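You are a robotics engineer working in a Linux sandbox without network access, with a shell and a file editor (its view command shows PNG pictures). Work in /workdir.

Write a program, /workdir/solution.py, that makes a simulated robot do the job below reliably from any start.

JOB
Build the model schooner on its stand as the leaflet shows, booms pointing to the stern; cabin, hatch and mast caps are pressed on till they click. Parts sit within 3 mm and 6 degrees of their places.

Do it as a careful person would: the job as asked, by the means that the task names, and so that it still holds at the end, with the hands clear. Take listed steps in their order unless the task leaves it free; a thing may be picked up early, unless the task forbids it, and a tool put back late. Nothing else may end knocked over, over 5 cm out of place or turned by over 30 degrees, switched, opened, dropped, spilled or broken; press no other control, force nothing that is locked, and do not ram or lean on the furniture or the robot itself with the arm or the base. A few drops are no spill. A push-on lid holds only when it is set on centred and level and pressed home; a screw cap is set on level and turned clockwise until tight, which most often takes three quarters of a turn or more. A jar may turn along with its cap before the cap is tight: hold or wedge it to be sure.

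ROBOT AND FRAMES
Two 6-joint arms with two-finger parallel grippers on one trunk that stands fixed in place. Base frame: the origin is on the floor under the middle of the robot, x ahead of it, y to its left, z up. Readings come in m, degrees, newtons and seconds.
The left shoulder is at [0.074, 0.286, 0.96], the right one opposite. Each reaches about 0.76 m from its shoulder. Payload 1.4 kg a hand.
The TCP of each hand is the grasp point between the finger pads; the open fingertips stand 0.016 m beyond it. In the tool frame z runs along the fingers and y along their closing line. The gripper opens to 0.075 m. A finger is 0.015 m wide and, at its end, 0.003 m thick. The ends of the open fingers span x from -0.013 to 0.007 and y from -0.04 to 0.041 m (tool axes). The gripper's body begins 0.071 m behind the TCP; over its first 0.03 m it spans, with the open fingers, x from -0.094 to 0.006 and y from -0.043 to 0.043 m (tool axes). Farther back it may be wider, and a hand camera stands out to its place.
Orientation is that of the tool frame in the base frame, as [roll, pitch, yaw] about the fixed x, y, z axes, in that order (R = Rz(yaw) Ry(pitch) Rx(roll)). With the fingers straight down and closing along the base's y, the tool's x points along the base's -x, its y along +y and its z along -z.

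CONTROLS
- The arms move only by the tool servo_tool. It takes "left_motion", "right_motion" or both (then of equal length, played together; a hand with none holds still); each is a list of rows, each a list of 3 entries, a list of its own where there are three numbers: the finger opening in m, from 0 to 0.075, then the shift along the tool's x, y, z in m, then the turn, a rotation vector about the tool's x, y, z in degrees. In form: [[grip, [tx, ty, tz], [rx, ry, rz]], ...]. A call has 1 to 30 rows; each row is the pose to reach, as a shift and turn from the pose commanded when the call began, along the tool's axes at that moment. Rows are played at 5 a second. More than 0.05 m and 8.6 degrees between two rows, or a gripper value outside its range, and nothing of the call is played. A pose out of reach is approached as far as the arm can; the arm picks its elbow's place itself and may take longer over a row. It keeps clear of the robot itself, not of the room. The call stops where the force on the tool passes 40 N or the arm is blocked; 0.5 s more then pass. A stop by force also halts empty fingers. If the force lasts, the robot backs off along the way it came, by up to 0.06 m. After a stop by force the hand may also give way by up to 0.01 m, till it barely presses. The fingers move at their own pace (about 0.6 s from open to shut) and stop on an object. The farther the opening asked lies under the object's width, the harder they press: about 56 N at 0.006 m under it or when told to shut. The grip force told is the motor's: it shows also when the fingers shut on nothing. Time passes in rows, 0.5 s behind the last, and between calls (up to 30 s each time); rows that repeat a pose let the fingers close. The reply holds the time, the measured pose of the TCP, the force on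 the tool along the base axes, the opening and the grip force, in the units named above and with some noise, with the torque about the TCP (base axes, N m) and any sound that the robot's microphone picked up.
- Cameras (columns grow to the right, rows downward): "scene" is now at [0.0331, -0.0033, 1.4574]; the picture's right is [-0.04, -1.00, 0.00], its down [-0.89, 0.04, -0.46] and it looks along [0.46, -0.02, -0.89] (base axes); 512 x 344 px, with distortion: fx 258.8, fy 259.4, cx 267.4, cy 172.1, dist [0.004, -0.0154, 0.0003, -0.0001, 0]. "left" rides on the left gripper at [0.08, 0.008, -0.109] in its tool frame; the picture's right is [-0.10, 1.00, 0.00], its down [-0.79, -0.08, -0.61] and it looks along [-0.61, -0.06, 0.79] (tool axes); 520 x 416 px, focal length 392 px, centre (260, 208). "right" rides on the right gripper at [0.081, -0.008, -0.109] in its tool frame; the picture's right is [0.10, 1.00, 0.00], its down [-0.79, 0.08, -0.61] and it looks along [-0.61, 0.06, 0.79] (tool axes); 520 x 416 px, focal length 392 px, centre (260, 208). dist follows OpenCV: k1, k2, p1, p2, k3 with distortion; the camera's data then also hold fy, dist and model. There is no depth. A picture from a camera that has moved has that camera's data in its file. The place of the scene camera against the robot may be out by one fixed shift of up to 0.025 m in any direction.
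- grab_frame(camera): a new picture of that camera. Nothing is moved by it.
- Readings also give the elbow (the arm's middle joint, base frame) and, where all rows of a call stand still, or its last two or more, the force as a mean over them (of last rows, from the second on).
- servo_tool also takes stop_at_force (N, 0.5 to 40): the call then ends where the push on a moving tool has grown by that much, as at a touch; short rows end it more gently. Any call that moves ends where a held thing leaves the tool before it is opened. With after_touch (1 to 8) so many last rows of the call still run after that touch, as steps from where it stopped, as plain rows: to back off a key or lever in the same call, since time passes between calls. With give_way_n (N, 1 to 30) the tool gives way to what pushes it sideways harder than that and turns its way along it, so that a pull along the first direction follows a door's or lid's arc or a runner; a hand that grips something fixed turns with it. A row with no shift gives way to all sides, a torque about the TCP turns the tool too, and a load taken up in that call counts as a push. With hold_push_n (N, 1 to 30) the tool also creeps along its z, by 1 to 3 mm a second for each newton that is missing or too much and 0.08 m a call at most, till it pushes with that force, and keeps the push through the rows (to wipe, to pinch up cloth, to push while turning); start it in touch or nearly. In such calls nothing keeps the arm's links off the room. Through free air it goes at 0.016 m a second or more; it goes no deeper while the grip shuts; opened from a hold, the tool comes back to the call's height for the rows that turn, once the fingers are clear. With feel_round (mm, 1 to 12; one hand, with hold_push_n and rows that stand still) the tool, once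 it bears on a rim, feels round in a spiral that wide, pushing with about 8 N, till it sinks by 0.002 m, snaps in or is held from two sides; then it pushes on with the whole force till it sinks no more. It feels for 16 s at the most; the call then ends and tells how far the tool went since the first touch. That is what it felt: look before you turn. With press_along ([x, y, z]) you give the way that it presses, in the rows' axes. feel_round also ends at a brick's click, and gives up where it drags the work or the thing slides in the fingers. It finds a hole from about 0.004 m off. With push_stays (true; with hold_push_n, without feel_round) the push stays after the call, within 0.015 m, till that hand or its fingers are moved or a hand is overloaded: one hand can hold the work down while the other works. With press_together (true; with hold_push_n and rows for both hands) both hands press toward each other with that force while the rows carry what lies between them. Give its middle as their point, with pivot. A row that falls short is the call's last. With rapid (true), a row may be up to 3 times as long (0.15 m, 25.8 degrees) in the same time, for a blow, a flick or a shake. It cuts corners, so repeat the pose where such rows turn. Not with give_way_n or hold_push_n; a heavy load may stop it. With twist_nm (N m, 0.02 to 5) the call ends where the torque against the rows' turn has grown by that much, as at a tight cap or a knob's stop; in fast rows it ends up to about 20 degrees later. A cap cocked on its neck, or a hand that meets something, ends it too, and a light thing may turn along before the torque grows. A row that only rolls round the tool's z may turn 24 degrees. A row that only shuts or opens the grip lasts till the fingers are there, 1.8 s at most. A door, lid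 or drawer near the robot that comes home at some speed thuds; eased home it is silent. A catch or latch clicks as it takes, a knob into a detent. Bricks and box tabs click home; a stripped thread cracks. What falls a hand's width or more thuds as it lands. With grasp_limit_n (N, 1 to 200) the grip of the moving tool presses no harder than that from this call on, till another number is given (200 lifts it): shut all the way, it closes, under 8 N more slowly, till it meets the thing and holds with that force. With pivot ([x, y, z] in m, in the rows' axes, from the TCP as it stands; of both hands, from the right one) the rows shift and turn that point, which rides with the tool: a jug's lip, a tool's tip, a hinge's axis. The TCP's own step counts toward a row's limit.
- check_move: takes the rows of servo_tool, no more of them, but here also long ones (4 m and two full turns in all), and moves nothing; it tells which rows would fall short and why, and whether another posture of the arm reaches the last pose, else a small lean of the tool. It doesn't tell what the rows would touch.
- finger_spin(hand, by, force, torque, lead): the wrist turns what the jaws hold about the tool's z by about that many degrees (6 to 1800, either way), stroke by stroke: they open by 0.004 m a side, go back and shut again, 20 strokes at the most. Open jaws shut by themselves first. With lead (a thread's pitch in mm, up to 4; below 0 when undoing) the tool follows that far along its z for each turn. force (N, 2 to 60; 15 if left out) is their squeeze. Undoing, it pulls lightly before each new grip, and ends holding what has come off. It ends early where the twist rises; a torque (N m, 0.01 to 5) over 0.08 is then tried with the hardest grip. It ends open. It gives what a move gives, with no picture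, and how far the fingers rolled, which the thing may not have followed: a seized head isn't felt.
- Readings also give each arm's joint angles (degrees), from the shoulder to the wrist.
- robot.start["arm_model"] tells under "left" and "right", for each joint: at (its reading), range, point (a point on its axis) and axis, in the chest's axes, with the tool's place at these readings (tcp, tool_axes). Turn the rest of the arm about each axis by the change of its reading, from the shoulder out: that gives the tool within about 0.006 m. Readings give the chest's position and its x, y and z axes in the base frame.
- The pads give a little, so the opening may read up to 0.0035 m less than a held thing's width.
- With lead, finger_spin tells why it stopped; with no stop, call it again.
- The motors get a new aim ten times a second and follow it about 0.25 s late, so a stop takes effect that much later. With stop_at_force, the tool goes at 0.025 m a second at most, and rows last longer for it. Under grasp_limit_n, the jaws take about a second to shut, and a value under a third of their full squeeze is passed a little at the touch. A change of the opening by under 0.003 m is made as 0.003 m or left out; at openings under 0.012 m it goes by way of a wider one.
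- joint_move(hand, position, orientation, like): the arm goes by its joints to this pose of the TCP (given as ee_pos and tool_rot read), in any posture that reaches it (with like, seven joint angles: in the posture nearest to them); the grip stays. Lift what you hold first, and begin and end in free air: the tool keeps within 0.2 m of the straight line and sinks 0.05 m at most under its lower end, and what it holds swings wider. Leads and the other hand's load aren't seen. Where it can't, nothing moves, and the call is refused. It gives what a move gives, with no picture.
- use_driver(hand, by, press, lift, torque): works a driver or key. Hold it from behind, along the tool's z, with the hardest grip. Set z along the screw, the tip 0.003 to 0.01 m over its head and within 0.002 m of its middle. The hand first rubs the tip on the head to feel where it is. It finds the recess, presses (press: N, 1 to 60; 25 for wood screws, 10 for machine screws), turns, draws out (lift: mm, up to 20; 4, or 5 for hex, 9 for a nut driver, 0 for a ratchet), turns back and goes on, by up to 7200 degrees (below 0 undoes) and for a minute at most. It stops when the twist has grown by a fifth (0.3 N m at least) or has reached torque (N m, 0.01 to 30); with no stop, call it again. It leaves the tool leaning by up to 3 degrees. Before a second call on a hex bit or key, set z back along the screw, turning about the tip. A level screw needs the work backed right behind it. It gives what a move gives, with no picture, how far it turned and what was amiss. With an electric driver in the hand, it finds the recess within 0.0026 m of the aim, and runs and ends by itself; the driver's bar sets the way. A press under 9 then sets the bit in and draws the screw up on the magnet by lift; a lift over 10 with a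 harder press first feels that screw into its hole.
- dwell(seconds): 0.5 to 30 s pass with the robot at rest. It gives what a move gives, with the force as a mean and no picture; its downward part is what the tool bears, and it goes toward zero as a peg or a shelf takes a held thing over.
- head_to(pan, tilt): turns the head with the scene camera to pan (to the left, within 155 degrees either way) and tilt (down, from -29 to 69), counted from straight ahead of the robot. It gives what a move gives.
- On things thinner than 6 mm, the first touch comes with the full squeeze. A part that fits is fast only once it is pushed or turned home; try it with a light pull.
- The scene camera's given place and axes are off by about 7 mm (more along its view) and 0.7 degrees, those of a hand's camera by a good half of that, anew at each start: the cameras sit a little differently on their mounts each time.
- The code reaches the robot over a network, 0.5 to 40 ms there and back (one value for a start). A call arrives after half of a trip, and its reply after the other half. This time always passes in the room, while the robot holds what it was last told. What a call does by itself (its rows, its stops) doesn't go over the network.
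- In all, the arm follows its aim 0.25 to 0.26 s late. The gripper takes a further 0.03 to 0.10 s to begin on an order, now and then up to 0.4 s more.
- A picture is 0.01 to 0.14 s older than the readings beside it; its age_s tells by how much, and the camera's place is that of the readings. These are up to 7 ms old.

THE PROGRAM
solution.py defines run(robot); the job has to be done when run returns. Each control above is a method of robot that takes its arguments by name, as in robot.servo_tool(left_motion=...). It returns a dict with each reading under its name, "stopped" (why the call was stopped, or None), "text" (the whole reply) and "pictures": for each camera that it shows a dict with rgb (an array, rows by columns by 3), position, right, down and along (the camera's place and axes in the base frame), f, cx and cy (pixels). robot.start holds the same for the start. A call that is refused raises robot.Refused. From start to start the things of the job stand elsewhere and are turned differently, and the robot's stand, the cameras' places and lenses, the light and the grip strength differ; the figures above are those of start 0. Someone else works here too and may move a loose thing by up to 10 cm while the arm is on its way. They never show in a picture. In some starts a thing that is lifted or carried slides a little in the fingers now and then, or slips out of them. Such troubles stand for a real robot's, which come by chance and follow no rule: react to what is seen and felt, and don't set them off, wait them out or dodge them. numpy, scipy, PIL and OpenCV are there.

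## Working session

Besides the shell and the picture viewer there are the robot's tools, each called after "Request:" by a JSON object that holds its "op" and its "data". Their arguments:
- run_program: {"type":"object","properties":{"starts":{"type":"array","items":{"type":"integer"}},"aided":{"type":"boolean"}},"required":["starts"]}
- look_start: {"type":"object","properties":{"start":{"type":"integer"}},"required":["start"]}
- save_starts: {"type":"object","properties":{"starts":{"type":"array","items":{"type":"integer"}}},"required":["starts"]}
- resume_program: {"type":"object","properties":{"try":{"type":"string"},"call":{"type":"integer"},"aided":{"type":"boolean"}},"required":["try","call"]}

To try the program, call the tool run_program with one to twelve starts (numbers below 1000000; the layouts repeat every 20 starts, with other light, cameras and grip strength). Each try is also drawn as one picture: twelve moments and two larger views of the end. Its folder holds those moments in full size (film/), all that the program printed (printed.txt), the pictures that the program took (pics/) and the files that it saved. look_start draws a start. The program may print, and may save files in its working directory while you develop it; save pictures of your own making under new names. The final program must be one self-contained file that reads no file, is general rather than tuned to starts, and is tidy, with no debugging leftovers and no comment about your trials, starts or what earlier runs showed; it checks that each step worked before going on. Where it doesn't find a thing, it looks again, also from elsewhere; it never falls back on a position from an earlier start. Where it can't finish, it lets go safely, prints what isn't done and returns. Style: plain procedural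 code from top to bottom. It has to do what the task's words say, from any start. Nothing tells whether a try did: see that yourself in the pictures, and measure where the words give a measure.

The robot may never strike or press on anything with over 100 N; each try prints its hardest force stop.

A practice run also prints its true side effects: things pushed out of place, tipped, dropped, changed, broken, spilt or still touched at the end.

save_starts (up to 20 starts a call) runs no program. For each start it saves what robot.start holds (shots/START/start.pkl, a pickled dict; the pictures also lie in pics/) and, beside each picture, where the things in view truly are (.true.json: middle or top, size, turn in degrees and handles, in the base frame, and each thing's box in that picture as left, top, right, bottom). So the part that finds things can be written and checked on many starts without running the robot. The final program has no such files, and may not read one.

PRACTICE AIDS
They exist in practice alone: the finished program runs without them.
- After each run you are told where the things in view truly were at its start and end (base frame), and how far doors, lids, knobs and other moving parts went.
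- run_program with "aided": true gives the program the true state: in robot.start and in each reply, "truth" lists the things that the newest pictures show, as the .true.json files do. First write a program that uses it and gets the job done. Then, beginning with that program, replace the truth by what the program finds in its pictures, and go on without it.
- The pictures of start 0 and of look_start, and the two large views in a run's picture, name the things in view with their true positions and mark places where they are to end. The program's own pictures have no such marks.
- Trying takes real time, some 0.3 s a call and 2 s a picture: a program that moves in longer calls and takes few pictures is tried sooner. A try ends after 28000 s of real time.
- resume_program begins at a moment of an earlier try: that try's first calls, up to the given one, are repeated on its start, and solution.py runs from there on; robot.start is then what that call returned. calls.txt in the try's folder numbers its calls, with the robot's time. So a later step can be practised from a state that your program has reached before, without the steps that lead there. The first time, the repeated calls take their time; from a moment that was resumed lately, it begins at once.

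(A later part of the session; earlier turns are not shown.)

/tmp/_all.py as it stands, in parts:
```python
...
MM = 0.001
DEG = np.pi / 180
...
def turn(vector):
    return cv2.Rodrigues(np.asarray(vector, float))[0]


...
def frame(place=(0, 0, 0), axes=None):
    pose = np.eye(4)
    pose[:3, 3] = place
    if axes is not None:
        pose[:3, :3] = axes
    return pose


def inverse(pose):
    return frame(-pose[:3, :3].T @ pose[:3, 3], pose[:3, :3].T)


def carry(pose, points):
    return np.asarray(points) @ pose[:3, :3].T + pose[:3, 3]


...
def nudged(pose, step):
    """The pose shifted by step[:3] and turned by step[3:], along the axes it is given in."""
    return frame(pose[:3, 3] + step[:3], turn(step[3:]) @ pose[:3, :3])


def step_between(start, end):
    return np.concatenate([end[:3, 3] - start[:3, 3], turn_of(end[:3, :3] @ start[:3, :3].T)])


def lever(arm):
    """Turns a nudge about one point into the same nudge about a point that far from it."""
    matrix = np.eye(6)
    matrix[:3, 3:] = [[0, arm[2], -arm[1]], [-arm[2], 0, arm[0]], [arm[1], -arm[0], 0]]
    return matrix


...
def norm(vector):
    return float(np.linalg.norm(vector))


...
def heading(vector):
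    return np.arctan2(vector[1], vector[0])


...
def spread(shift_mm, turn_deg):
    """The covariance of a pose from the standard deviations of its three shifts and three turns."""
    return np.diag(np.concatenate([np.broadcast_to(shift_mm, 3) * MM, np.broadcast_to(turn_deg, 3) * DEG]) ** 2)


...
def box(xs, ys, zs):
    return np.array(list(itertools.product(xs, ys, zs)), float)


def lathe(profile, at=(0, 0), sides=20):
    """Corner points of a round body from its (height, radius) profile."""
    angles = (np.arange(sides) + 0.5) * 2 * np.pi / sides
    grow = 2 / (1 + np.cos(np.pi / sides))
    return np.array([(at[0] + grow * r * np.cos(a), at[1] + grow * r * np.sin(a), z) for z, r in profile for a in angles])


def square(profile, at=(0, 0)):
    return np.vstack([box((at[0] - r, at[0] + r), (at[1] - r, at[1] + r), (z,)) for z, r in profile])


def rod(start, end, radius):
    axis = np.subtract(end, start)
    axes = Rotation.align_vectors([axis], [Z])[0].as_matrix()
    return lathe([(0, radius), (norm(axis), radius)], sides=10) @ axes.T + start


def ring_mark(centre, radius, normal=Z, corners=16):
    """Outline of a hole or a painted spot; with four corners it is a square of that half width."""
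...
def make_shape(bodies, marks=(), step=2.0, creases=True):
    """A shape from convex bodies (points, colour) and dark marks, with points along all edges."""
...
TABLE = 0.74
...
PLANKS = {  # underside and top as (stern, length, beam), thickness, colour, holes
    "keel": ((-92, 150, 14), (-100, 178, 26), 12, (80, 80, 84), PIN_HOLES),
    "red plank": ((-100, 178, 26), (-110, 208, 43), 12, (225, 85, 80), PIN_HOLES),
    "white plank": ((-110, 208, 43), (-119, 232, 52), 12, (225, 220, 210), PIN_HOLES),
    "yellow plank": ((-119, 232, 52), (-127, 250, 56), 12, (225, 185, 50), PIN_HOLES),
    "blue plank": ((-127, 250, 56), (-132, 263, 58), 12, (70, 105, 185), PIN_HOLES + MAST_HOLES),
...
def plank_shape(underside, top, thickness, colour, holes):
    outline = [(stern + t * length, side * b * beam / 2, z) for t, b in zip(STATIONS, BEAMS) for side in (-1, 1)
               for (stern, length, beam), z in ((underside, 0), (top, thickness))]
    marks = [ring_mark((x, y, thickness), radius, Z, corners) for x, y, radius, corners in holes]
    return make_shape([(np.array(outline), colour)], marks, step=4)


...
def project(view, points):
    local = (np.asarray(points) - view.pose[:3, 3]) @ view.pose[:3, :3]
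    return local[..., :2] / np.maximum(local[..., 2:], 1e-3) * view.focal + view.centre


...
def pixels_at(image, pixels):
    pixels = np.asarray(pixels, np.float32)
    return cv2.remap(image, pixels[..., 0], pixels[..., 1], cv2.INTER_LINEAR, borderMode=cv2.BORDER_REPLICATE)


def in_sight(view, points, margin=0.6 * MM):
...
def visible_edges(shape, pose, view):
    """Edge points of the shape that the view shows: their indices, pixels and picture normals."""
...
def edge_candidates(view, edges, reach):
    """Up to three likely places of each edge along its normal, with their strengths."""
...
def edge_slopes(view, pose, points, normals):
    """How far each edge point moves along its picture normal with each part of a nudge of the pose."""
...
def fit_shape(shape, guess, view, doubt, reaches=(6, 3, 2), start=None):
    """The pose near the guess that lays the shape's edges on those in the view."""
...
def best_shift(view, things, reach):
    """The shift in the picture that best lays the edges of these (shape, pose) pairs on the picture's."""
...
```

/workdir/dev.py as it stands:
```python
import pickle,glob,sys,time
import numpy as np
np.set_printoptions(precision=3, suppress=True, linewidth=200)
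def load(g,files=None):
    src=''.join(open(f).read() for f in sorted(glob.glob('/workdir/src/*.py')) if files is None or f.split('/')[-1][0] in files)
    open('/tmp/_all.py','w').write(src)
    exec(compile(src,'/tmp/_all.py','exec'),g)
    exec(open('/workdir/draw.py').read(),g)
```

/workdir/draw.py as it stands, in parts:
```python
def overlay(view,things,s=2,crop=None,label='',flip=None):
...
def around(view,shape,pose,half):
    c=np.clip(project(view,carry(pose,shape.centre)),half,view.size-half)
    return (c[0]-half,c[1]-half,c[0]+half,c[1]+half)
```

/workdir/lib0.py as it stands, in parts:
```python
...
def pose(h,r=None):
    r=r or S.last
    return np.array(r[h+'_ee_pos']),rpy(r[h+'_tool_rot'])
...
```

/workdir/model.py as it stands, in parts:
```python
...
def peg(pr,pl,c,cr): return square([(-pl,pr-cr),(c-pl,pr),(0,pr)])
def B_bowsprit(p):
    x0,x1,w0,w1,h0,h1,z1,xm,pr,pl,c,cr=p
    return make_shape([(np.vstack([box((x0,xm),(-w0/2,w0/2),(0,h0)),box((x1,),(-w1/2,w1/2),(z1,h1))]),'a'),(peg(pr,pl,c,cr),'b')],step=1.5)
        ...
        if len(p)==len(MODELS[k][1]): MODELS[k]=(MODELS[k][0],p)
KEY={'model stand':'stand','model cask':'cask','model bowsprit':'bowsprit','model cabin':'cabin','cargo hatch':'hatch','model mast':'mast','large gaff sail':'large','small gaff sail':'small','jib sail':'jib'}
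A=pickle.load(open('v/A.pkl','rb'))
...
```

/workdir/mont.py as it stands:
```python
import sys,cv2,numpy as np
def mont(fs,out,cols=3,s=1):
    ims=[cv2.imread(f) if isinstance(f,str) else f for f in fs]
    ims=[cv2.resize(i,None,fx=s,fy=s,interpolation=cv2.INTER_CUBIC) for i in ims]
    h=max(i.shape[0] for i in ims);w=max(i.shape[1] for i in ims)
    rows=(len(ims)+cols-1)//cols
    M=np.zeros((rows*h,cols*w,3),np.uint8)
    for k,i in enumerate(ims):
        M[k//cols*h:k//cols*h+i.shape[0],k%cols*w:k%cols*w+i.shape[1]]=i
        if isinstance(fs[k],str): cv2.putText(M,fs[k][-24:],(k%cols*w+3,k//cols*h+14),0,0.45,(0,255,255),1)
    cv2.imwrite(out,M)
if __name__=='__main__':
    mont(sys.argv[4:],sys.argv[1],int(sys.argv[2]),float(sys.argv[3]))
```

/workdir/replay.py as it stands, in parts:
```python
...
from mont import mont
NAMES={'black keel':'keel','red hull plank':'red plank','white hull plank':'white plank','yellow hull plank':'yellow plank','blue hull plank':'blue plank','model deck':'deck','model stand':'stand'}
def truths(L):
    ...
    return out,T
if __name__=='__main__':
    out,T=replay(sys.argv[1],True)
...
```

View /workdir/v/a.png

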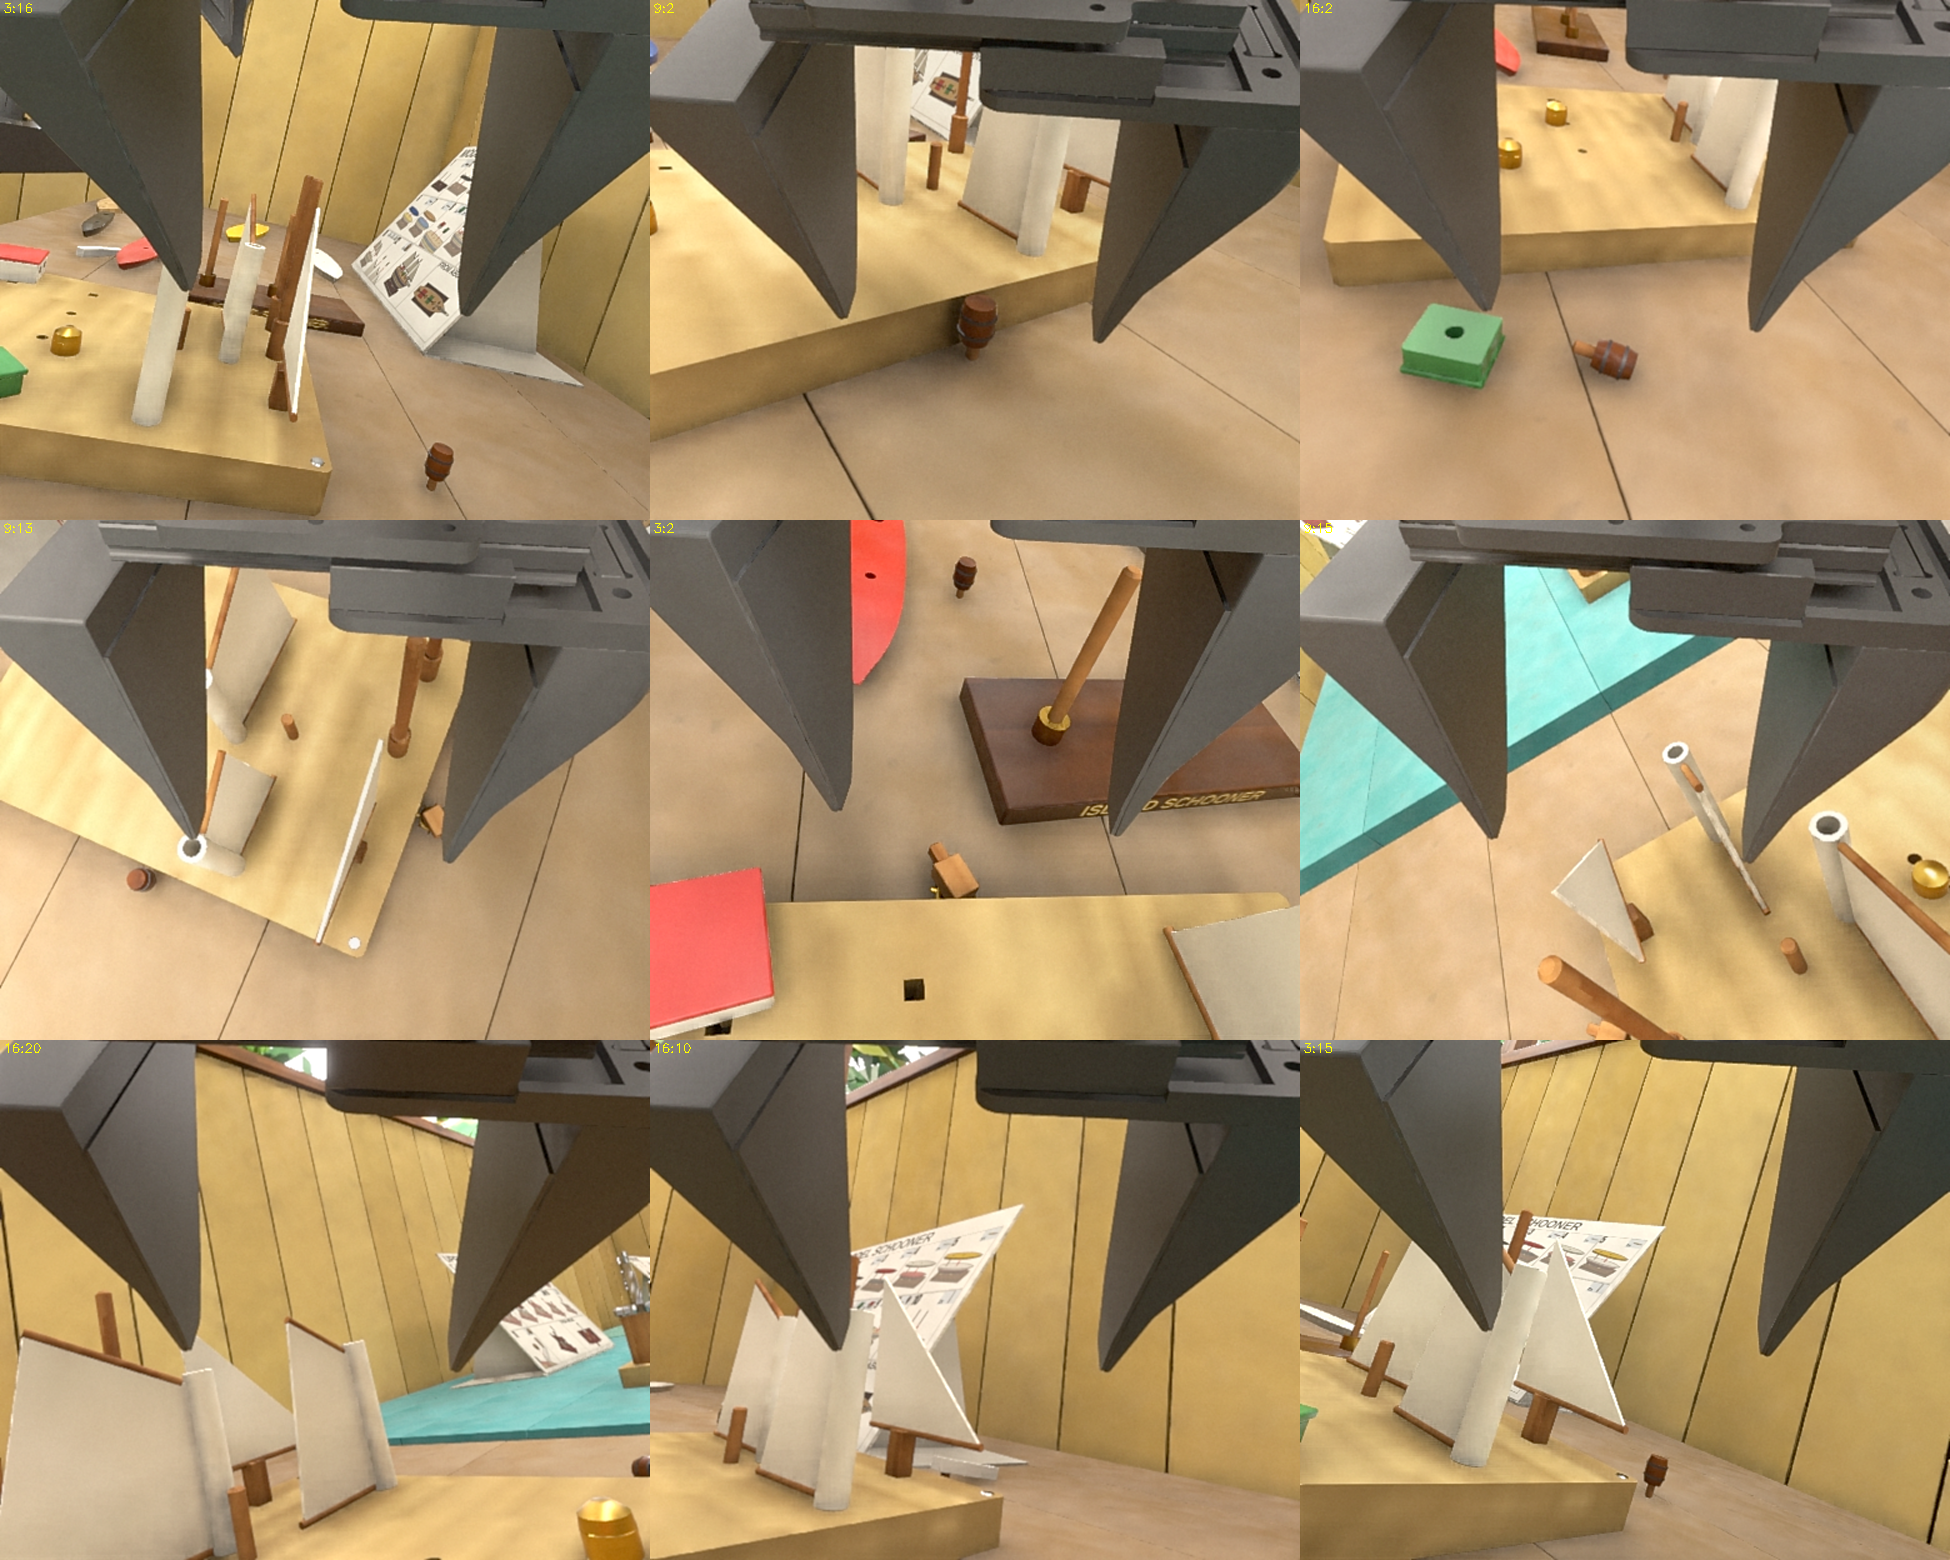

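```bash
cd /workdir && cat > bundle.py <<'E'
from replay import *
from scipy.spatial import cKDTree
import os
def slab(points,half): return np.array([(x,y,z) for x,z in points for y in(-half,half)],float)
def B_stand(p):
    L,W,H,cr,ch,r1,r2,top,x0,sp,c=p
    return make_shape([(box((x0-L/2,x0+L/2),(-W/2,W/2),(0,H)),'a')]+[(lathe([(H,cr),(ch,cr)],(x,0)),'b') for x in(sp,0)]+[(lathe([(ch,r),(top-c,r),(top,r-c*.6)],(x,0)),'c') for x,r in((sp,r1),(0,r2))],step=3)
def B_cask(p):
    H,r0,r1,z1,pr,pl,c,cr=p
    return make_shape([(lathe([(0,r0),(z1,r1),(H-z1,r1),(H,r0)]),'a'),(lathe([(-pl,pr-cr),(c-pl,pr),(0,pr)]),'b')],step=1.5)
def peg(pr,pl,c,cr): return square([(-pl,pr-cr),(c-pl,pr),(0,pr)])
def B_bowsprit(p):
    x0,x1,w0,w1,h0,h1,z1,xm,pr,pl,c,cr=p
    return make_shape([(np.vstack([box((x0,xm),(-w0/2,w0/2),(0,h0)),box((x1,),(-w1/2,w1/2),(z1,h1))]),'a'),(peg(pr,pl,c,cr),'b')],step=1.5)
def B_house(p):
    L,W,H,l,w,h,hr=p
    return make_shape([(box((-l/2,l/2),(-w/2,w/2),(0,h)),'a'),(box((-L/2,L/2),(-W/2,W/2),(h,H)),'b')],[ring_mark((0,0,0),hr,-Z)])
def B_mast(p):
    cr,ch,r,top,c,c2=p
    return make_shape([(lathe([(0,cr),(ch,cr)]),'a'),(lathe([(ch,r),(top-c,r),(top,r-c2)]),'a')])
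def B_gaff(p):
    R,H,bx,bz,br,gz,px,pz,gr,t,cx,tx,hr,bz1=p
    return make_shape([(lathe([(0,R),(H,R)]),'a'),(slab([(-5,bz),(cx,bz1),(tx,pz+(tx-px)*(gz-pz)/(-6-px)),(-5,gz)],t),'a'),(rod((-6,0,bz),(bx,0,bz1),br),'b'),(rod((-6,0,gz),(px,0,pz),gr),'b')],[ring_mark((0,0,H),hr)])
def B_jib(p):
    w,l,H,x0,x1,bz,br,px,pz,t,c0,c1,bz1=p
    return make_shape([(box((-l,l),(-w,w),(0,H)),'b'),(slab([(c0,bz),(c1,bz1),(px,pz)],t),'a'),(rod((x0,0,bz),(x1,0,bz1),br),'b')])
def B_plank(name):
    return lambda p:plank_shape(p[:3],p[3:6],*PLANKS[name][2:4],[(x,y,r-.45,c) if c==16 and r>3.1 else (x,y,r,c) for x,y,r,c in PLANKS[name][4]])
MODELS={'stand':(B_stand,[200,85,14,7,26,3.6,2.7,108,-36,-72,1.5]),'cask':(B_cask,[17,5.6,6.8,5,2.5,9,1,.7]),'bowsprit':(B_bowsprit,[-11,57,10,6,10,10,0,-8,2.5,9,1,.7]),
'cabin':(B_house,[38,34,18,36,32,15,3.8]),'hatch':(B_house,[28,32,13,26,30,10,3]),'mast':(B_mast,[6.5,26,3.8,128,2,1.2]),
'large':(B_gaff,[7,77,-88,4.4,1.5,72,-67,105,1.9,1.2,-87,-65,4.2,4.4]),'small':(B_gaff,[7,77,-58,4.4,1.5,73,-43,96,1.9,1.2,-57,-42,4.2,4.4]),'jib':(B_jib,[5.5,5.5,25,-26,61,26.5,1.3,-26,113,1.1,-25,60,26])}
for n in PLANKS: MODELS[n]=(B_plank(n),[*PLANKS[n][0],*PLANKS[n][1]])
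exec(open('extra_models.py').read())
P={k:np.array(m[1],float) for k,m in MODELS.items()};P0={k:v.copy() for k,v in P.items()}
KEY={'model stand':'stand','model cask':'cask','model bowsprit':'bowsprit','model cabin':'cabin','cargo hatch':'hatch','model mast':'mast','large gaff sail':'large','small gaff sail':'small','jib sail':'jib','model helm':'helm',**NAMES}
def instances(A):
    out=[]
    for s in A:
        for t in A[s][1]:
            k=KEY.get(t['name'])
            if k not in MODELS:continue
            sh=SH[k];Rz=turn(Z*t['yaw']*DEG);Rs=[Rz]
            if k=='cask' and t['tilt']>30: Rs=[turn(Z*a*DEG)@turn(Y*96*DEG) for a in range(0,360,15)]
            if k=='bowsprit': Rs=[Rz@turn(Y*9*DEG)] if t['tilt']<20 else [Rz@turn(X*a*DEG) for a in(90,-90)]
            if k=='helm': Rs=[turn(Z*a*90*DEG)@Rz@turn(Y*90*DEG) for a in range(4)]
            if k in('cabin','hatch') and t['tilt']>30: Rs=[turn(Z*a*90*DEG)@Rz@turn(ax*t['tilt']*DEG) for a in range(4) for ax in(X,Y)]
            c=sh.centre+(Z*-.0105 if k=='mast' else Z*-.0045 if k=='jib' else 0)
            poses=[frame(t['centre']-R@c,R) for R in Rs]
            if k in PLANKS or k=='stand': poses[0][2,3]=TABLE
            if k in('mast','jib'): poses[0][2,3]=TABLE+.024
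            level=k in PLANKS or k in('stand','mast','jib')
            out.append(Record(s=s,k=k,poses=poses,pose=poses[0],guess=poses[0],t=t,ok=len(poses)==1,doubt=spread((.8,.8,.05),(.1,.1,1)) if level else spread(.8,(1.5,1.5,2))))
    return out
def block_for(v,ALL,I): v.blockers=v.own+[(SH[J.k],J.pose) for J in ALL if J.s==v.s and J is not I and J.ok and J.k!='tray']
def gauss(views,ALL,reach,free,width):
    kinds=[k for k in free];off={};n=0
    for v in views: v.o=n;n+=6
    for I in ALL: I.o=n;n+=6
    for k in kinds: off[k]=n;n+=len(P[k])
    H=np.zeros((n,n));g=np.zeros(n);D={}
    for v in views: H[v.o:v.o+6,v.o:v.o+6]=pr=np.linalg.inv(spread(3,.8));g[v.o:v.o+6]=pr@step_between(v.pose,v.guess)
    for I in ALL: H[I.o:I.o+6,I.o:I.o+6]=pr=np.linalg.inv(I.doubt);g[I.o:I.o+6]=pr@step_between(I.pose,I.guess)
    for k in kinds:
        sh=SH[k];D[k]=[]
        for i in range(len(P[k])):
            q=P[k].copy();q[i]+=.03;s2=MODELS[k][0](q)
            key=lambda s:np.hstack([s.points/MM,3*(s.first+s.second)])
            j=cKDTree(key(s2)).query(key(sh))[1];d=s2.points[j]-sh.points;d-=(d*sh.tangents).sum(1)[:,None]*sh.tangents
            d[np.linalg.norm(d,axis=1)>.08*MM]=0;D[k].append(d/.03)
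            w=1/(FROZEN.get((k,i),2.))**2;H[off[k]+i,off[k]+i]=w;g[off[k]+i]=w*(P0[k][i]-P[k][i])
        D[k]=np.array(D[k])
    stat={}
    for v in views:
        v.sup=[0,1e-9]
        for I in ALL:
            if I.s!=v.s or not I.ok or norm(carry(I.pose,SH[I.k].centre)-v.pose[:3,3])>(.45 if SH[I.k].radius>.05 else .33):continue
            sh=SH[I.k];block_for(v,ALL,I);e=visible_edges(sh,I.pose,v)
            if e.weights.sum()<8:continue
            pl,st=edge_candidates(v,e,reach);vo=st/(1+(pl/width)**2)**2;pk=vo.argmax(1);r=np.arange(len(pl));w=vo[r,pk]*e.weights;res=pl[r,pk]
            a=stat.setdefault(I.k,[0,0]);a[0]+=w.sum();a[1]+=e.weights.sum();v.sup[0]+=w.sum();v.sup[1]+=e.weights.sum()
            w=w*6/(1+w.sum()/100)
            S=edge_slopes(v,I.pose,sh.points[e.index],e.normals);J=[S,-S@lever(I.pose[:3,3]-v.pose[:3,3])];ix=[*range(I.o,I.o+6),*range(v.o,v.o+6)]
            if I.k in off: J.append(np.einsum('pnk,nk->np',D[I.k][:,e.index]@I.pose[:3,:3].T,S[:,:3]));ix+=range(off[I.k],off[I.k]+len(P[I.k]))
            J=np.hstack(J);H[np.ix_(ix,ix)]+=J.T@(J*w[:,None]);g[ix]+=J.T@(w*res)
    x=np.linalg.solve(H,g)*(1.5 if free else 1)
    for v in views:
        new=nudged(v.pose,x[v.o:v.o+6]);move_view(v,new)
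    for I in ALL: I.pose=nudged(I.pose,x[I.o:I.o+6])
    for k in kinds: P[k]=P[k]+x[off[k]:off[k]+len(P[k])];SH[k]=MODELS[k][0](P[k])
    print(reach,{k[:5]:round(a[0]/a[1],2) for k,a in stat.items()},flush=True)
def move_view(v,new):
    M=new@inverse(v.pose);v.own=[(s,M@p) for s,p in v.own];v.pose=new
def save(): pickle.dump((views,ALL,P),open('v/B.pkl','wb'))
def load():
    global views,ALL,SH
    views,ALL,Q=pickle.load(open('v/B.pkl','rb'));P.update({k:q for k,q in Q.items() if k in P and len(q)==len(P[k])});SH={k:MODELS[k][0](P[k]) for k in P}
    return views,ALL,SH
def show(kinds,n,cols=6,size=300):
    ims=[]
    for k in kinds:
        c=[]
        for I in ALL:
            for v in views:
                if I.k==k and I.s==v.s and I.ok:
                    block_for(v,ALL,I);d=norm(carry(I.pose,SH[k].centre)-v.pose[:3,3]);f=in_sight(v,carry(I.pose,SH[k].cloud)).mean()
                    if f>.3:c.append((d/f**2,len(c),I,v,d))
        for _,_,I,v,d in sorted(c)[:n]:
            block_for(v,ALL,I);half=min(200,int(SH[k].radius*392/d*1.1+6));ims.append(overlay(v,[(SH[k],I.pose)],size/2/half,around(v,SH[k],I.pose,half),f'{v.s}:{v.i}'))
    mont(ims,'v/a.png',cols)
if __name__=='__main__':
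    A=pickle.load(open('v/A.pkl','rb'));SH={k:MODELS[k][0](P[k]) for k in P};ALL=instances(A);views=[]
    for s in A:
        for i,v in enumerate(A[s][0]):
            if v.tag=='mount':continue
            v.s,v.i,v.guess=s,i,v.pose;v.blockers=v.own
            th=[(SH[I.k],I.pose) for I in ALL if I.s==s and I.ok and norm(I.pose[:3,3]-v.pose[:3,3])<.45]
            if sum(visible_edges(*t,v).weights.sum() for t in th)<60:continue
            sh,sc=best_shift(v,th,16);move_view(v,nudged(v.pose,np.r_[0,0,0,v.pose[:3,:3]@[sh[1],-sh[0],0]/v.focal]));views.append(v)
    for r,w in((9,5),(7,3),(5,2),(4,1.5)): gauss(views,ALL,r,[],w)
    for I in ALL:
        if not I.ok:
            def sc(p):
                fs=[]
                for v in views:
                    if v.s==I.s and norm(v.pose[:3,3]-p[:3,3])<.3: block_for(v,ALL,I);fs.append(fit_shape(SH[I.k],p,v,spread(1,3),(4,2)))
                return sum(f.support*f.count for f in fs)/(sum(f.count for f in fs)+1)
            I.pose=I.guess=max(I.poses,key=sc);I.ok=sc(I.pose)>.35;print(I.s,I.k,sc(I.pose));I.doubt=spread(1,5)
    for r,w in((5,2),(4,1.5),(4,1.2),(3,1),(3,1),(3,.8)): gauss(views,ALL,r,list(P),w)
    save()
    for k in P: print(k,P[k].round(2).tolist())
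    print([(v.s,v.i,round(v.sup[0]/v.sup[1],2)) for v in views if v.sup[0]/v.sup[1]<.35])
E
cat > extra_models.py <<'E'
FROZEN={('mast',3):.3,('stand',7):.3,('stand',0):.3,('stand',1):.3,('stand',9):.2}
E
time python bundle.py
```

```text
9 {'large': np.float64(0.7), 'small': np.float64(0.69), 'mast': np.float64(0.81), 'jib': np.float64(0.69), 'stand': np.float64(0.61), 'cask': np.float64(0.68), 'red p': np.float64(0.88), 'cabin': np.float64(0.73), 'keel': np.float64(0.79), 'white': np.float64(0.88), 'yello': np.float64(0.88), 'blue ': np.float64(0.89), 'deck': np.float64(0.88), 'bowsp': np.float64(0.72)}
7 {'large': np.float64(0.72), 'small': np.float64(0.7), 'mast': np.float64(0.84), 'jib': np.float64(0.67), 'stand': np.float64(0.65), 'cask': np.float64(0.77), 'red p': np.float64(0.89), 'cabin': np.float64(0.79), 'keel': np.float64(0.77), 'white': np.float64(0.89), 'yello': np.float64(0.92), 'blue ': np.float64(0.88), 'deck': np.float64(0.88), 'bowsp': np.float64(0.69)}
5 {'large': np.float64(0.71), 'small': np.float64(0.67), 'mast': np.float64(0.82), 'jib': np.float64(0.63), 'stand': np.float64(0.63), 'cask': np.float64(0.77), 'red p': np.float64(0.85), 'cabin': np.float64(0.76), 'keel': np.float64(0.72), 'white': np.float64(0.87), 'yello': np.float64(0.91), 'blue ': np.float64(0.85), 'deck': np.float64(0.85), 'bowsp': np.float64(0.62)}
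4 {'large': np.float64(0.68), 'small': np.float64(0.63), 'mast': np.float64(0.78), 'jib': np.float64(0.59), 'stand': np.float64(0.59), 'cask': np.float64(0.73), 'red p': np.float64(0.81), 'cabin': np.float64(0.72), 'keel': np.float64(0.67), 'white': np.float64(0.85), 'yello': np.float64(0.88), 'blue ': np.float64(0.83), 'deck': np.float64(0.82), 'bowsp': np.float64(0.57)}
16 cask 0.6316989985371901
9 cabin 0.3690186940097576
9 hatch 0.0
3 bowsprit 0.6178213924384136
5 {'cask': np.float64(0.75), 'large': np.float64(0.72), 'small': np.float64(0.69), 'mast': np.float64(0.83), 'jib': np.float64(0.64), 'stand': np.float64(0.64), 'red p': np.float64(0.86), 'cabin': np.float64(0.69), 'keel': np.float64(0.74), 'white': np.float64(0.88), 'yello': np.float64(0.91), 'blue ': np.float64(0.86), 'deck': np.float64(0.86), 'bowsp': np.float64(0.47)}
4 {'cask': np.float64(0.73), 'large': np.float64(0.72), 'small': np.float64(0.7), 'mast': np.float64(0.82), 'jib': np.float64(0.66), 'stand': np.float64(0.62), 'red p': np.float64(0.83), 'cabin': np.float64(0.71), 'keel': np.float64(0.7), 'white': np.float64(0.87), 'yello': np.float64(0.91), 'blue ': np.float64(0.84), 'deck': np.float64(0.84), 'bowsp': np.float64(0.56)}
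4 {'cask': np.float64(0.71), 'large': np.float64(0.68), 'small': np.float64(0.68), 'mast': np.float64(0.8), 'jib': np.float64(0.64), 'stand': np.float64(0.59), 'red p': np.float64(0.8), 'cabin': np.float64(0.71), 'keel': np.float64(0.66), 'white': np.float64(0.85), 'yello': np.float64(0.89), 'blue ': np.float64(0.81), 'deck': np.float64(0.81), 'bowsp': np.float64(0.57)}
3 {'cask': np.float64(0.67), 'large': np.float64(0.67), 'small': np.float64(0.66), 'mast': np.float64(0.78), 'jib': np.float64(0.61), 'stand': np.float64(0.57), 'red p': np.float64(0.77), 'cabin': np.float64(0.69), 'keel': np.float64(0.62), 'white': np.float64(0.84), 'yello': np.float64(0.88), 'blue ': np.float64(0.78), 'deck': np.float64(0.79), 'bowsp': np.float64(0.61)}
3 {'cask': np.float64(0.67), 'large': np.float64(0.68), 'small': np.float64(0.67), 'mast': np.float64(0.78), 'jib': np.float64(0.64), 'stand': np.float64(0.57), 'red p': np.float64(0.77), 'cabin': np.float64(0.69), 'keel': np.float64(0.63), 'white': np.float64(0.84), 'yello': np.float64(0.89), 'blue ': np.float64(0.79), 'deck': np.float64(0.79), 'bowsp': np.float64(0.66)}
3 {'cask': np.float64(0.62), 'large': np.float64(0.65), 'small': np.float64(0.63), 'mast': np.float64(0.75), 'jib': np.float64(0.6), 'stand': np.float64(0.54), 'red p': np.float64(0.72), 'cabin': np.float64(0.64), 'keel': np.float64(0.57), 'white': np.float64(0.81), 'yello': np.float64(0.86), 'blue ': np.float64(0.74), 'deck': np.float64(0.74), 'bowsp': np.float64(0.67)}
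stand [198.82, 83.25, 14.62, 7.13, 25.26, 3.59, 2.47, 108.03, -36.01, -71.73, 1.2]
cask [16.64, 5.67, 6.88, 3.69, 2.43, 9.14, 0.82, 0.82]
bowsprit [-11.88, 55.71, 10.18, 5.28, 9.87, 9.97, 0.17, 12.07, 2.62, 9.22, 1.03, 1.55]
cabin [37.63, 33.29, 17.84, 35.66, 31.64, 15.32, 3.73]
hatch [28.0, 32.0, 13.0, 26.0, 30.0, 10.0, 3.0]
mast [6.22, 26.19, 3.73, 127.09, 0.79, 2.24]
large [6.83, 77.52, -88.01, 3.72, 0.31, 72.42, -65.12, 103.9, 1.88, 1.08, -88.06, -65.22, 3.96, 3.43]
small [6.83, 77.44, -58.37, 3.87, 0.44, 72.31, -42.87, 94.72, 1.86, 1.09, -57.82, -43.01, 4.05, 3.6]
jib [5.2, 5.74, 25.37, -24.09, 58.2, 24.86, 0.63, -29.18, 111.79, 1.08, -23.25, 58.91, 24.82]
keel [-90.94, 150.55, 15.92, -99.95, 179.31, 25.83]
red plank [-100.19, 178.82, 22.06, -110.82, 209.84, 42.74]
white plank [-111.5, 210.4, 41.91, -120.28, 234.19, 52.72]
yellow plank [-118.66, 231.22, 50.81, -126.94, 251.46, 56.32]
blue plank [-125.83, 248.6, 55.19, -132.08, 263.9, 57.97]
deck [-130.87, 261.59, 58.63, -133.9, 268.34, 58.93]
[(9, 23, np.float64(0.35))]
real	0m24.349s
user	0m26.138s
sys	0m0.826s
```

```bash
cd /workdir && cat > sh.py <<'E'
import bundle as B,sys
B.load();B.show(sys.argv[1].split(','),int(sys.argv[2]),*map(int,sys.argv[3:]))
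E
python sh.py "jib,large,mast,stand,keel,red plank" 4 6 320
```

```text
(no output)
```

View /workdir/v/a.png

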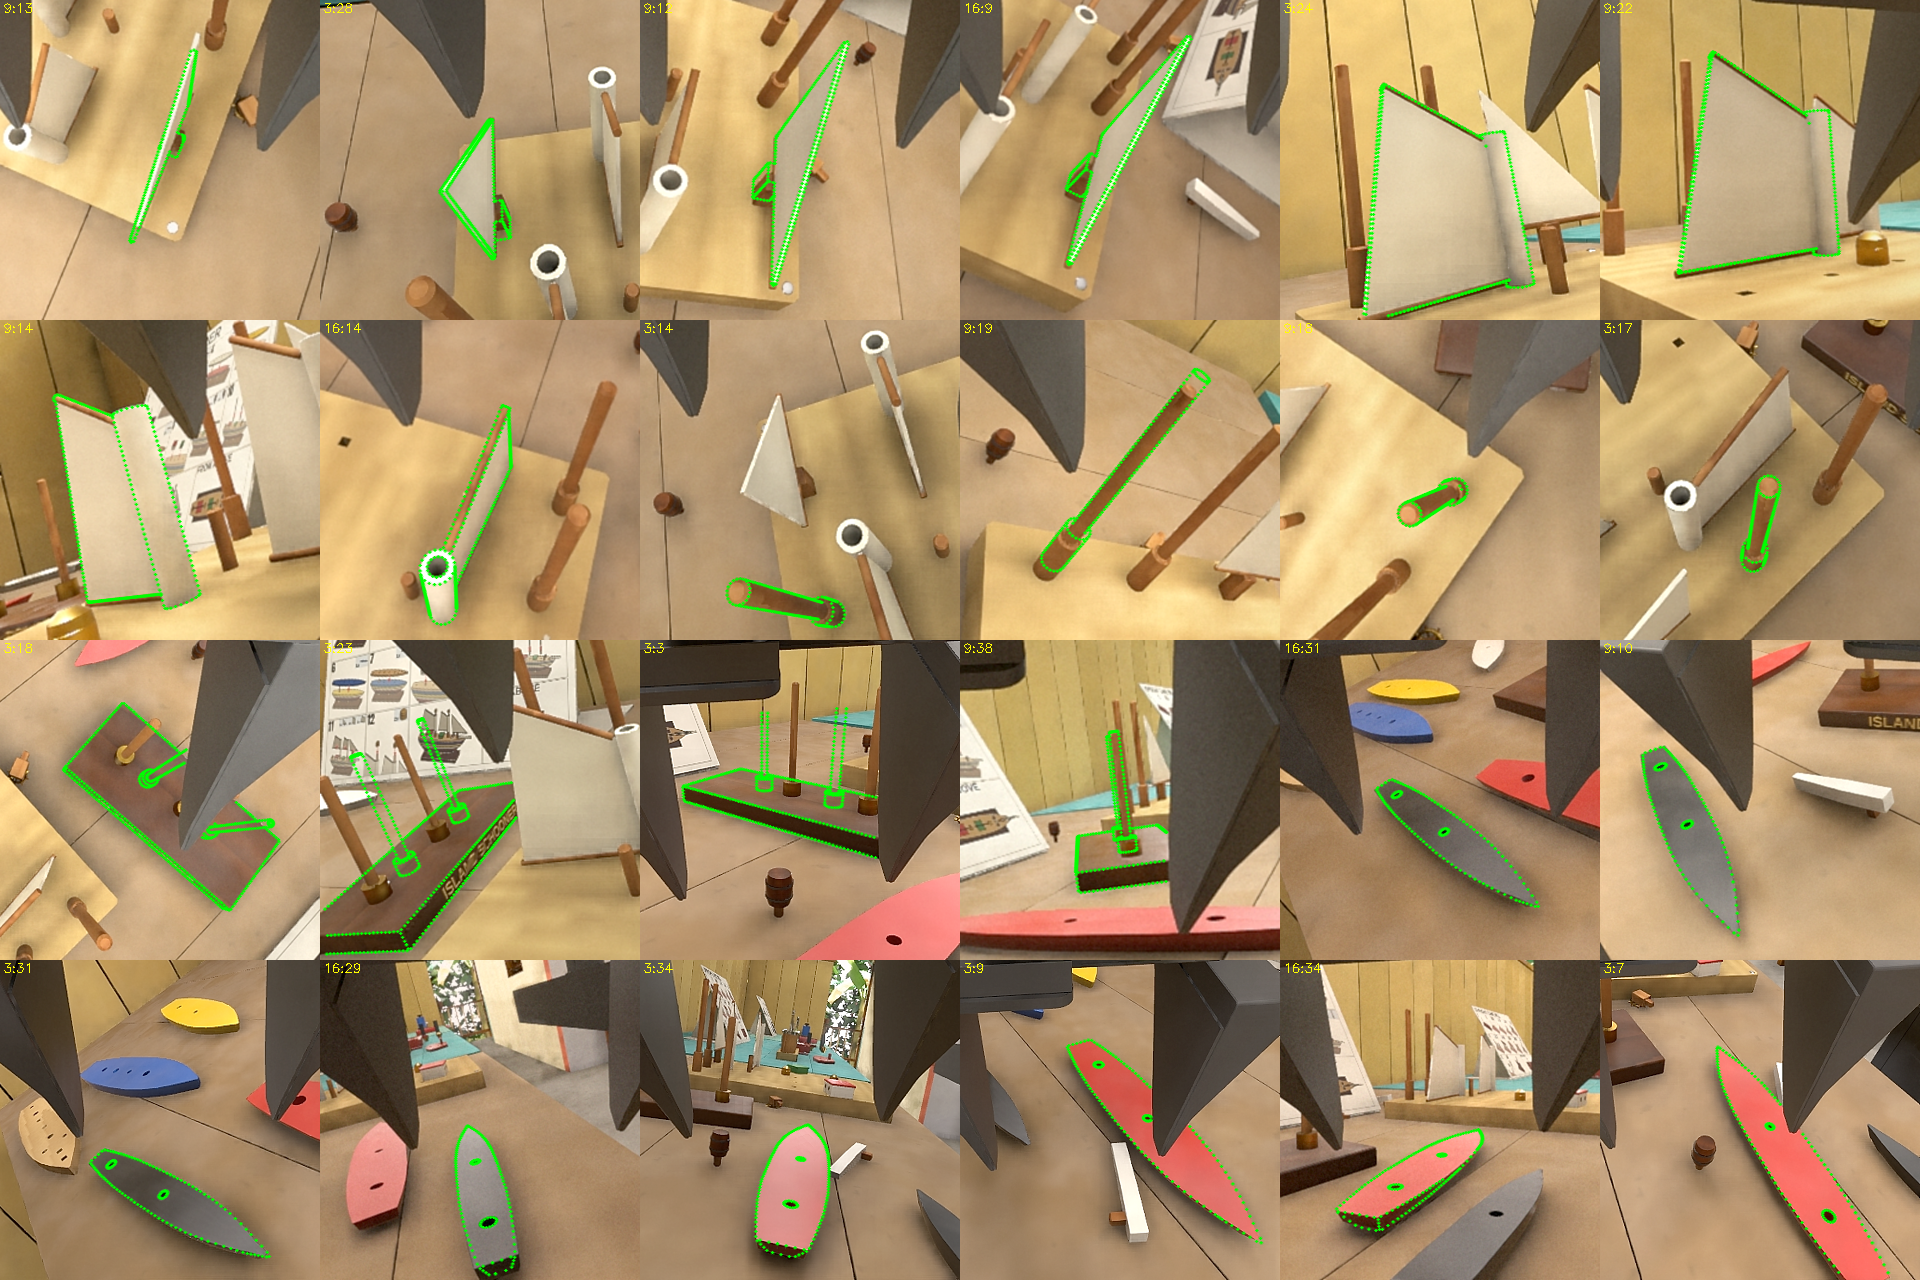

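```bash
cd /workdir && sed -i 's/108,-36,-72,1.5/108,-6,-72,1.5/' bundle.py && python bundle.py | tail -17 && cat > t12.py <<'E'
import bundle as B
from bundle import *
views,ALL,SH=B.load();ims=[]
for s in (16,9,3):
    ms=sorted([I for I in ALL if I.s==s and I.k=='mast'],key=lambda I:-I.pose[1,3]);d=ms[0].pose[:3,3]-ms[1].pose[:3,3]
    F=frame(ms[0].pose[:3,3],turn(Z*(heading(d)-np.pi/2)))
    print(s,[(I.k,(carry(inverse(F),I.pose[:3,3])/MM).round(1).tolist(),round(heading((inverse(F)@I.pose)[:3,0])/DEG)) for I in ALL if I.s==s and I.k in('mast','large','small','jib')])
    xs,ys=np.meshgrid(np.arange(-340,50,.4),np.arange(60,-210,-.4));pts=carry(F,np.dstack([xs,ys,0*xs]).reshape(-1,3)*MM);st=[]
    for v in views:
        if v.s==s and v.hand=='right' and v.sup[0]/v.sup[1]>.55:
            B.block_for(v,ALL,None);sub=pts.reshape(*xs.shape,3)[::5,::5];ok=in_sight(v,sub.reshape(-1,3),3*MM).reshape(sub.shape[:2])
            ok=cv2.resize(ok.astype(np.uint8),xs.shape[::-1],interpolation=0)>0;r=v.pose[:3,3]-pts;ok&=(r[:,2]/np.linalg.norm(r,axis=1)>.45).reshape(xs.shape)
            im=pixels_at(v.image,project(v,pts).reshape(*xs.shape,2));im[~ok]=np.nan;st.append(im)
    im=np.nan_to_num(np.nanmedian(st,0)).astype(np.uint8)[...,::-1].copy()
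    for x in range(-300,50,50): cv2.line(im,(int((x+340)/.4),0),(int((x+340)/.4),12),(0,255,0));cv2.putText(im,str(x),(int((x+340)/.4),24),0,.4,(0,255,0))
    for y in range(-200,50+1,50): cv2.line(im,(0,int((60-y)/.4)),(12,int((60-y)/.4)),(0,255,0));cv2.putText(im,str(y),(14,int((60-y)/.4)),0,.4,(0,255,0))
    ims.append(im)
mont(ims,'v/a.png',2)
E
python t12.py 2>/dev/null
```

```text
3 {'cask': np.float64(0.62), 'large': np.float64(0.65), 'small': np.float64(0.63), 'mast': np.float64(0.75), 'jib': np.float64(0.6), 'stand': np.float64(0.68), 'red p': np.float64(0.72), 'cabin': np.float64(0.64), 'keel': np.float64(0.58), 'white': np.float64(0.81), 'yello': np.float64(0.86), 'blue ': np.float64(0.74), 'deck': np.float64(0.74), 'bowsp': np.float64(0.71)}
stand [198.78, 83.4, 14.69, 7.61, 27.08, 3.8, 2.73, 107.75, -6.05, -72.08, 2.7]
cask [16.65, 5.67, 6.88, 3.69, 2.43, 9.11, 0.8, 0.81]
bowsprit [-11.87, 55.84, 10.13, 5.12, 9.87, 9.91, 0.02, 12.36, 2.63, 9.22, 1.04, 1.46]
cabin [37.65, 33.3, 17.82, 35.68, 31.63, 15.33, 3.86]
hatch [28.0, 32.0, 13.0, 26.0, 30.0, 10.0, 3.0]
mast [6.22, 26.17, 3.73, 127.28, 1.02, 3.45]
large [6.83, 77.5, -87.97, 3.71, 0.32, 72.39, -65.08, 103.85, 1.88, 1.08, -88.0, -65.18, 3.96, 3.4]
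small [6.83, 77.43, -58.33, 3.87, 0.43, 72.3, -42.85, 94.71, 1.86, 1.08, -57.82, -43.0, 4.05, 3.6]
jib [5.2, 5.74, 25.31, -24.09, 58.18, 24.83, 0.63, -29.16, 111.74, 1.08, -23.22, 58.89, 24.78]
keel [-90.88, 150.61, 15.8, -99.95, 179.39, 25.8]
red plank [-100.17, 178.96, 22.12, -110.77, 209.81, 42.73]
white plank [-111.52, 210.13, 41.9, -120.29, 234.21, 52.72]
yellow plank [-118.64, 231.17, 50.77, -126.9, 251.41, 56.31]
blue plank [-125.84, 248.57, 55.17, -132.07, 263.87, 57.97]
deck [-130.58, 261.2, 58.62, -133.89, 268.34, 58.93]
[]
16 [('mast', [0.0, -0.0, 0.0], -91), ('mast', [0.0, -55.1, -0.0], -90), ('large', [-46.7, -73.8, 0.3], -96), ('small', [-65.1, -159.7, 0.3], -90), ('jib', [-0.1, -120.3, 0.0], -90)]
9 [('jib', [-0.0, -120.6, 0.0], -90), ('mast', [-0.0, 0.0, 0.0], -92), ('mast', [-0.0, -55.2, -0.0], -91), ('large', [-99.6, -83.4, -0.2], -91), ('small', [-65.0, -160.2, -0.4], -90)]
3 [('jib', [-0.1, -120.1, -0.0], -90), ('mast', [0.0, -0.0, 0.0], -89), ('mast', [0.0, -55.0, -0.0], -90), ('large', [-31.3, -73.8, 0.2], -83), ('small', [-65.0, -159.5, 0.4], -90)]
```

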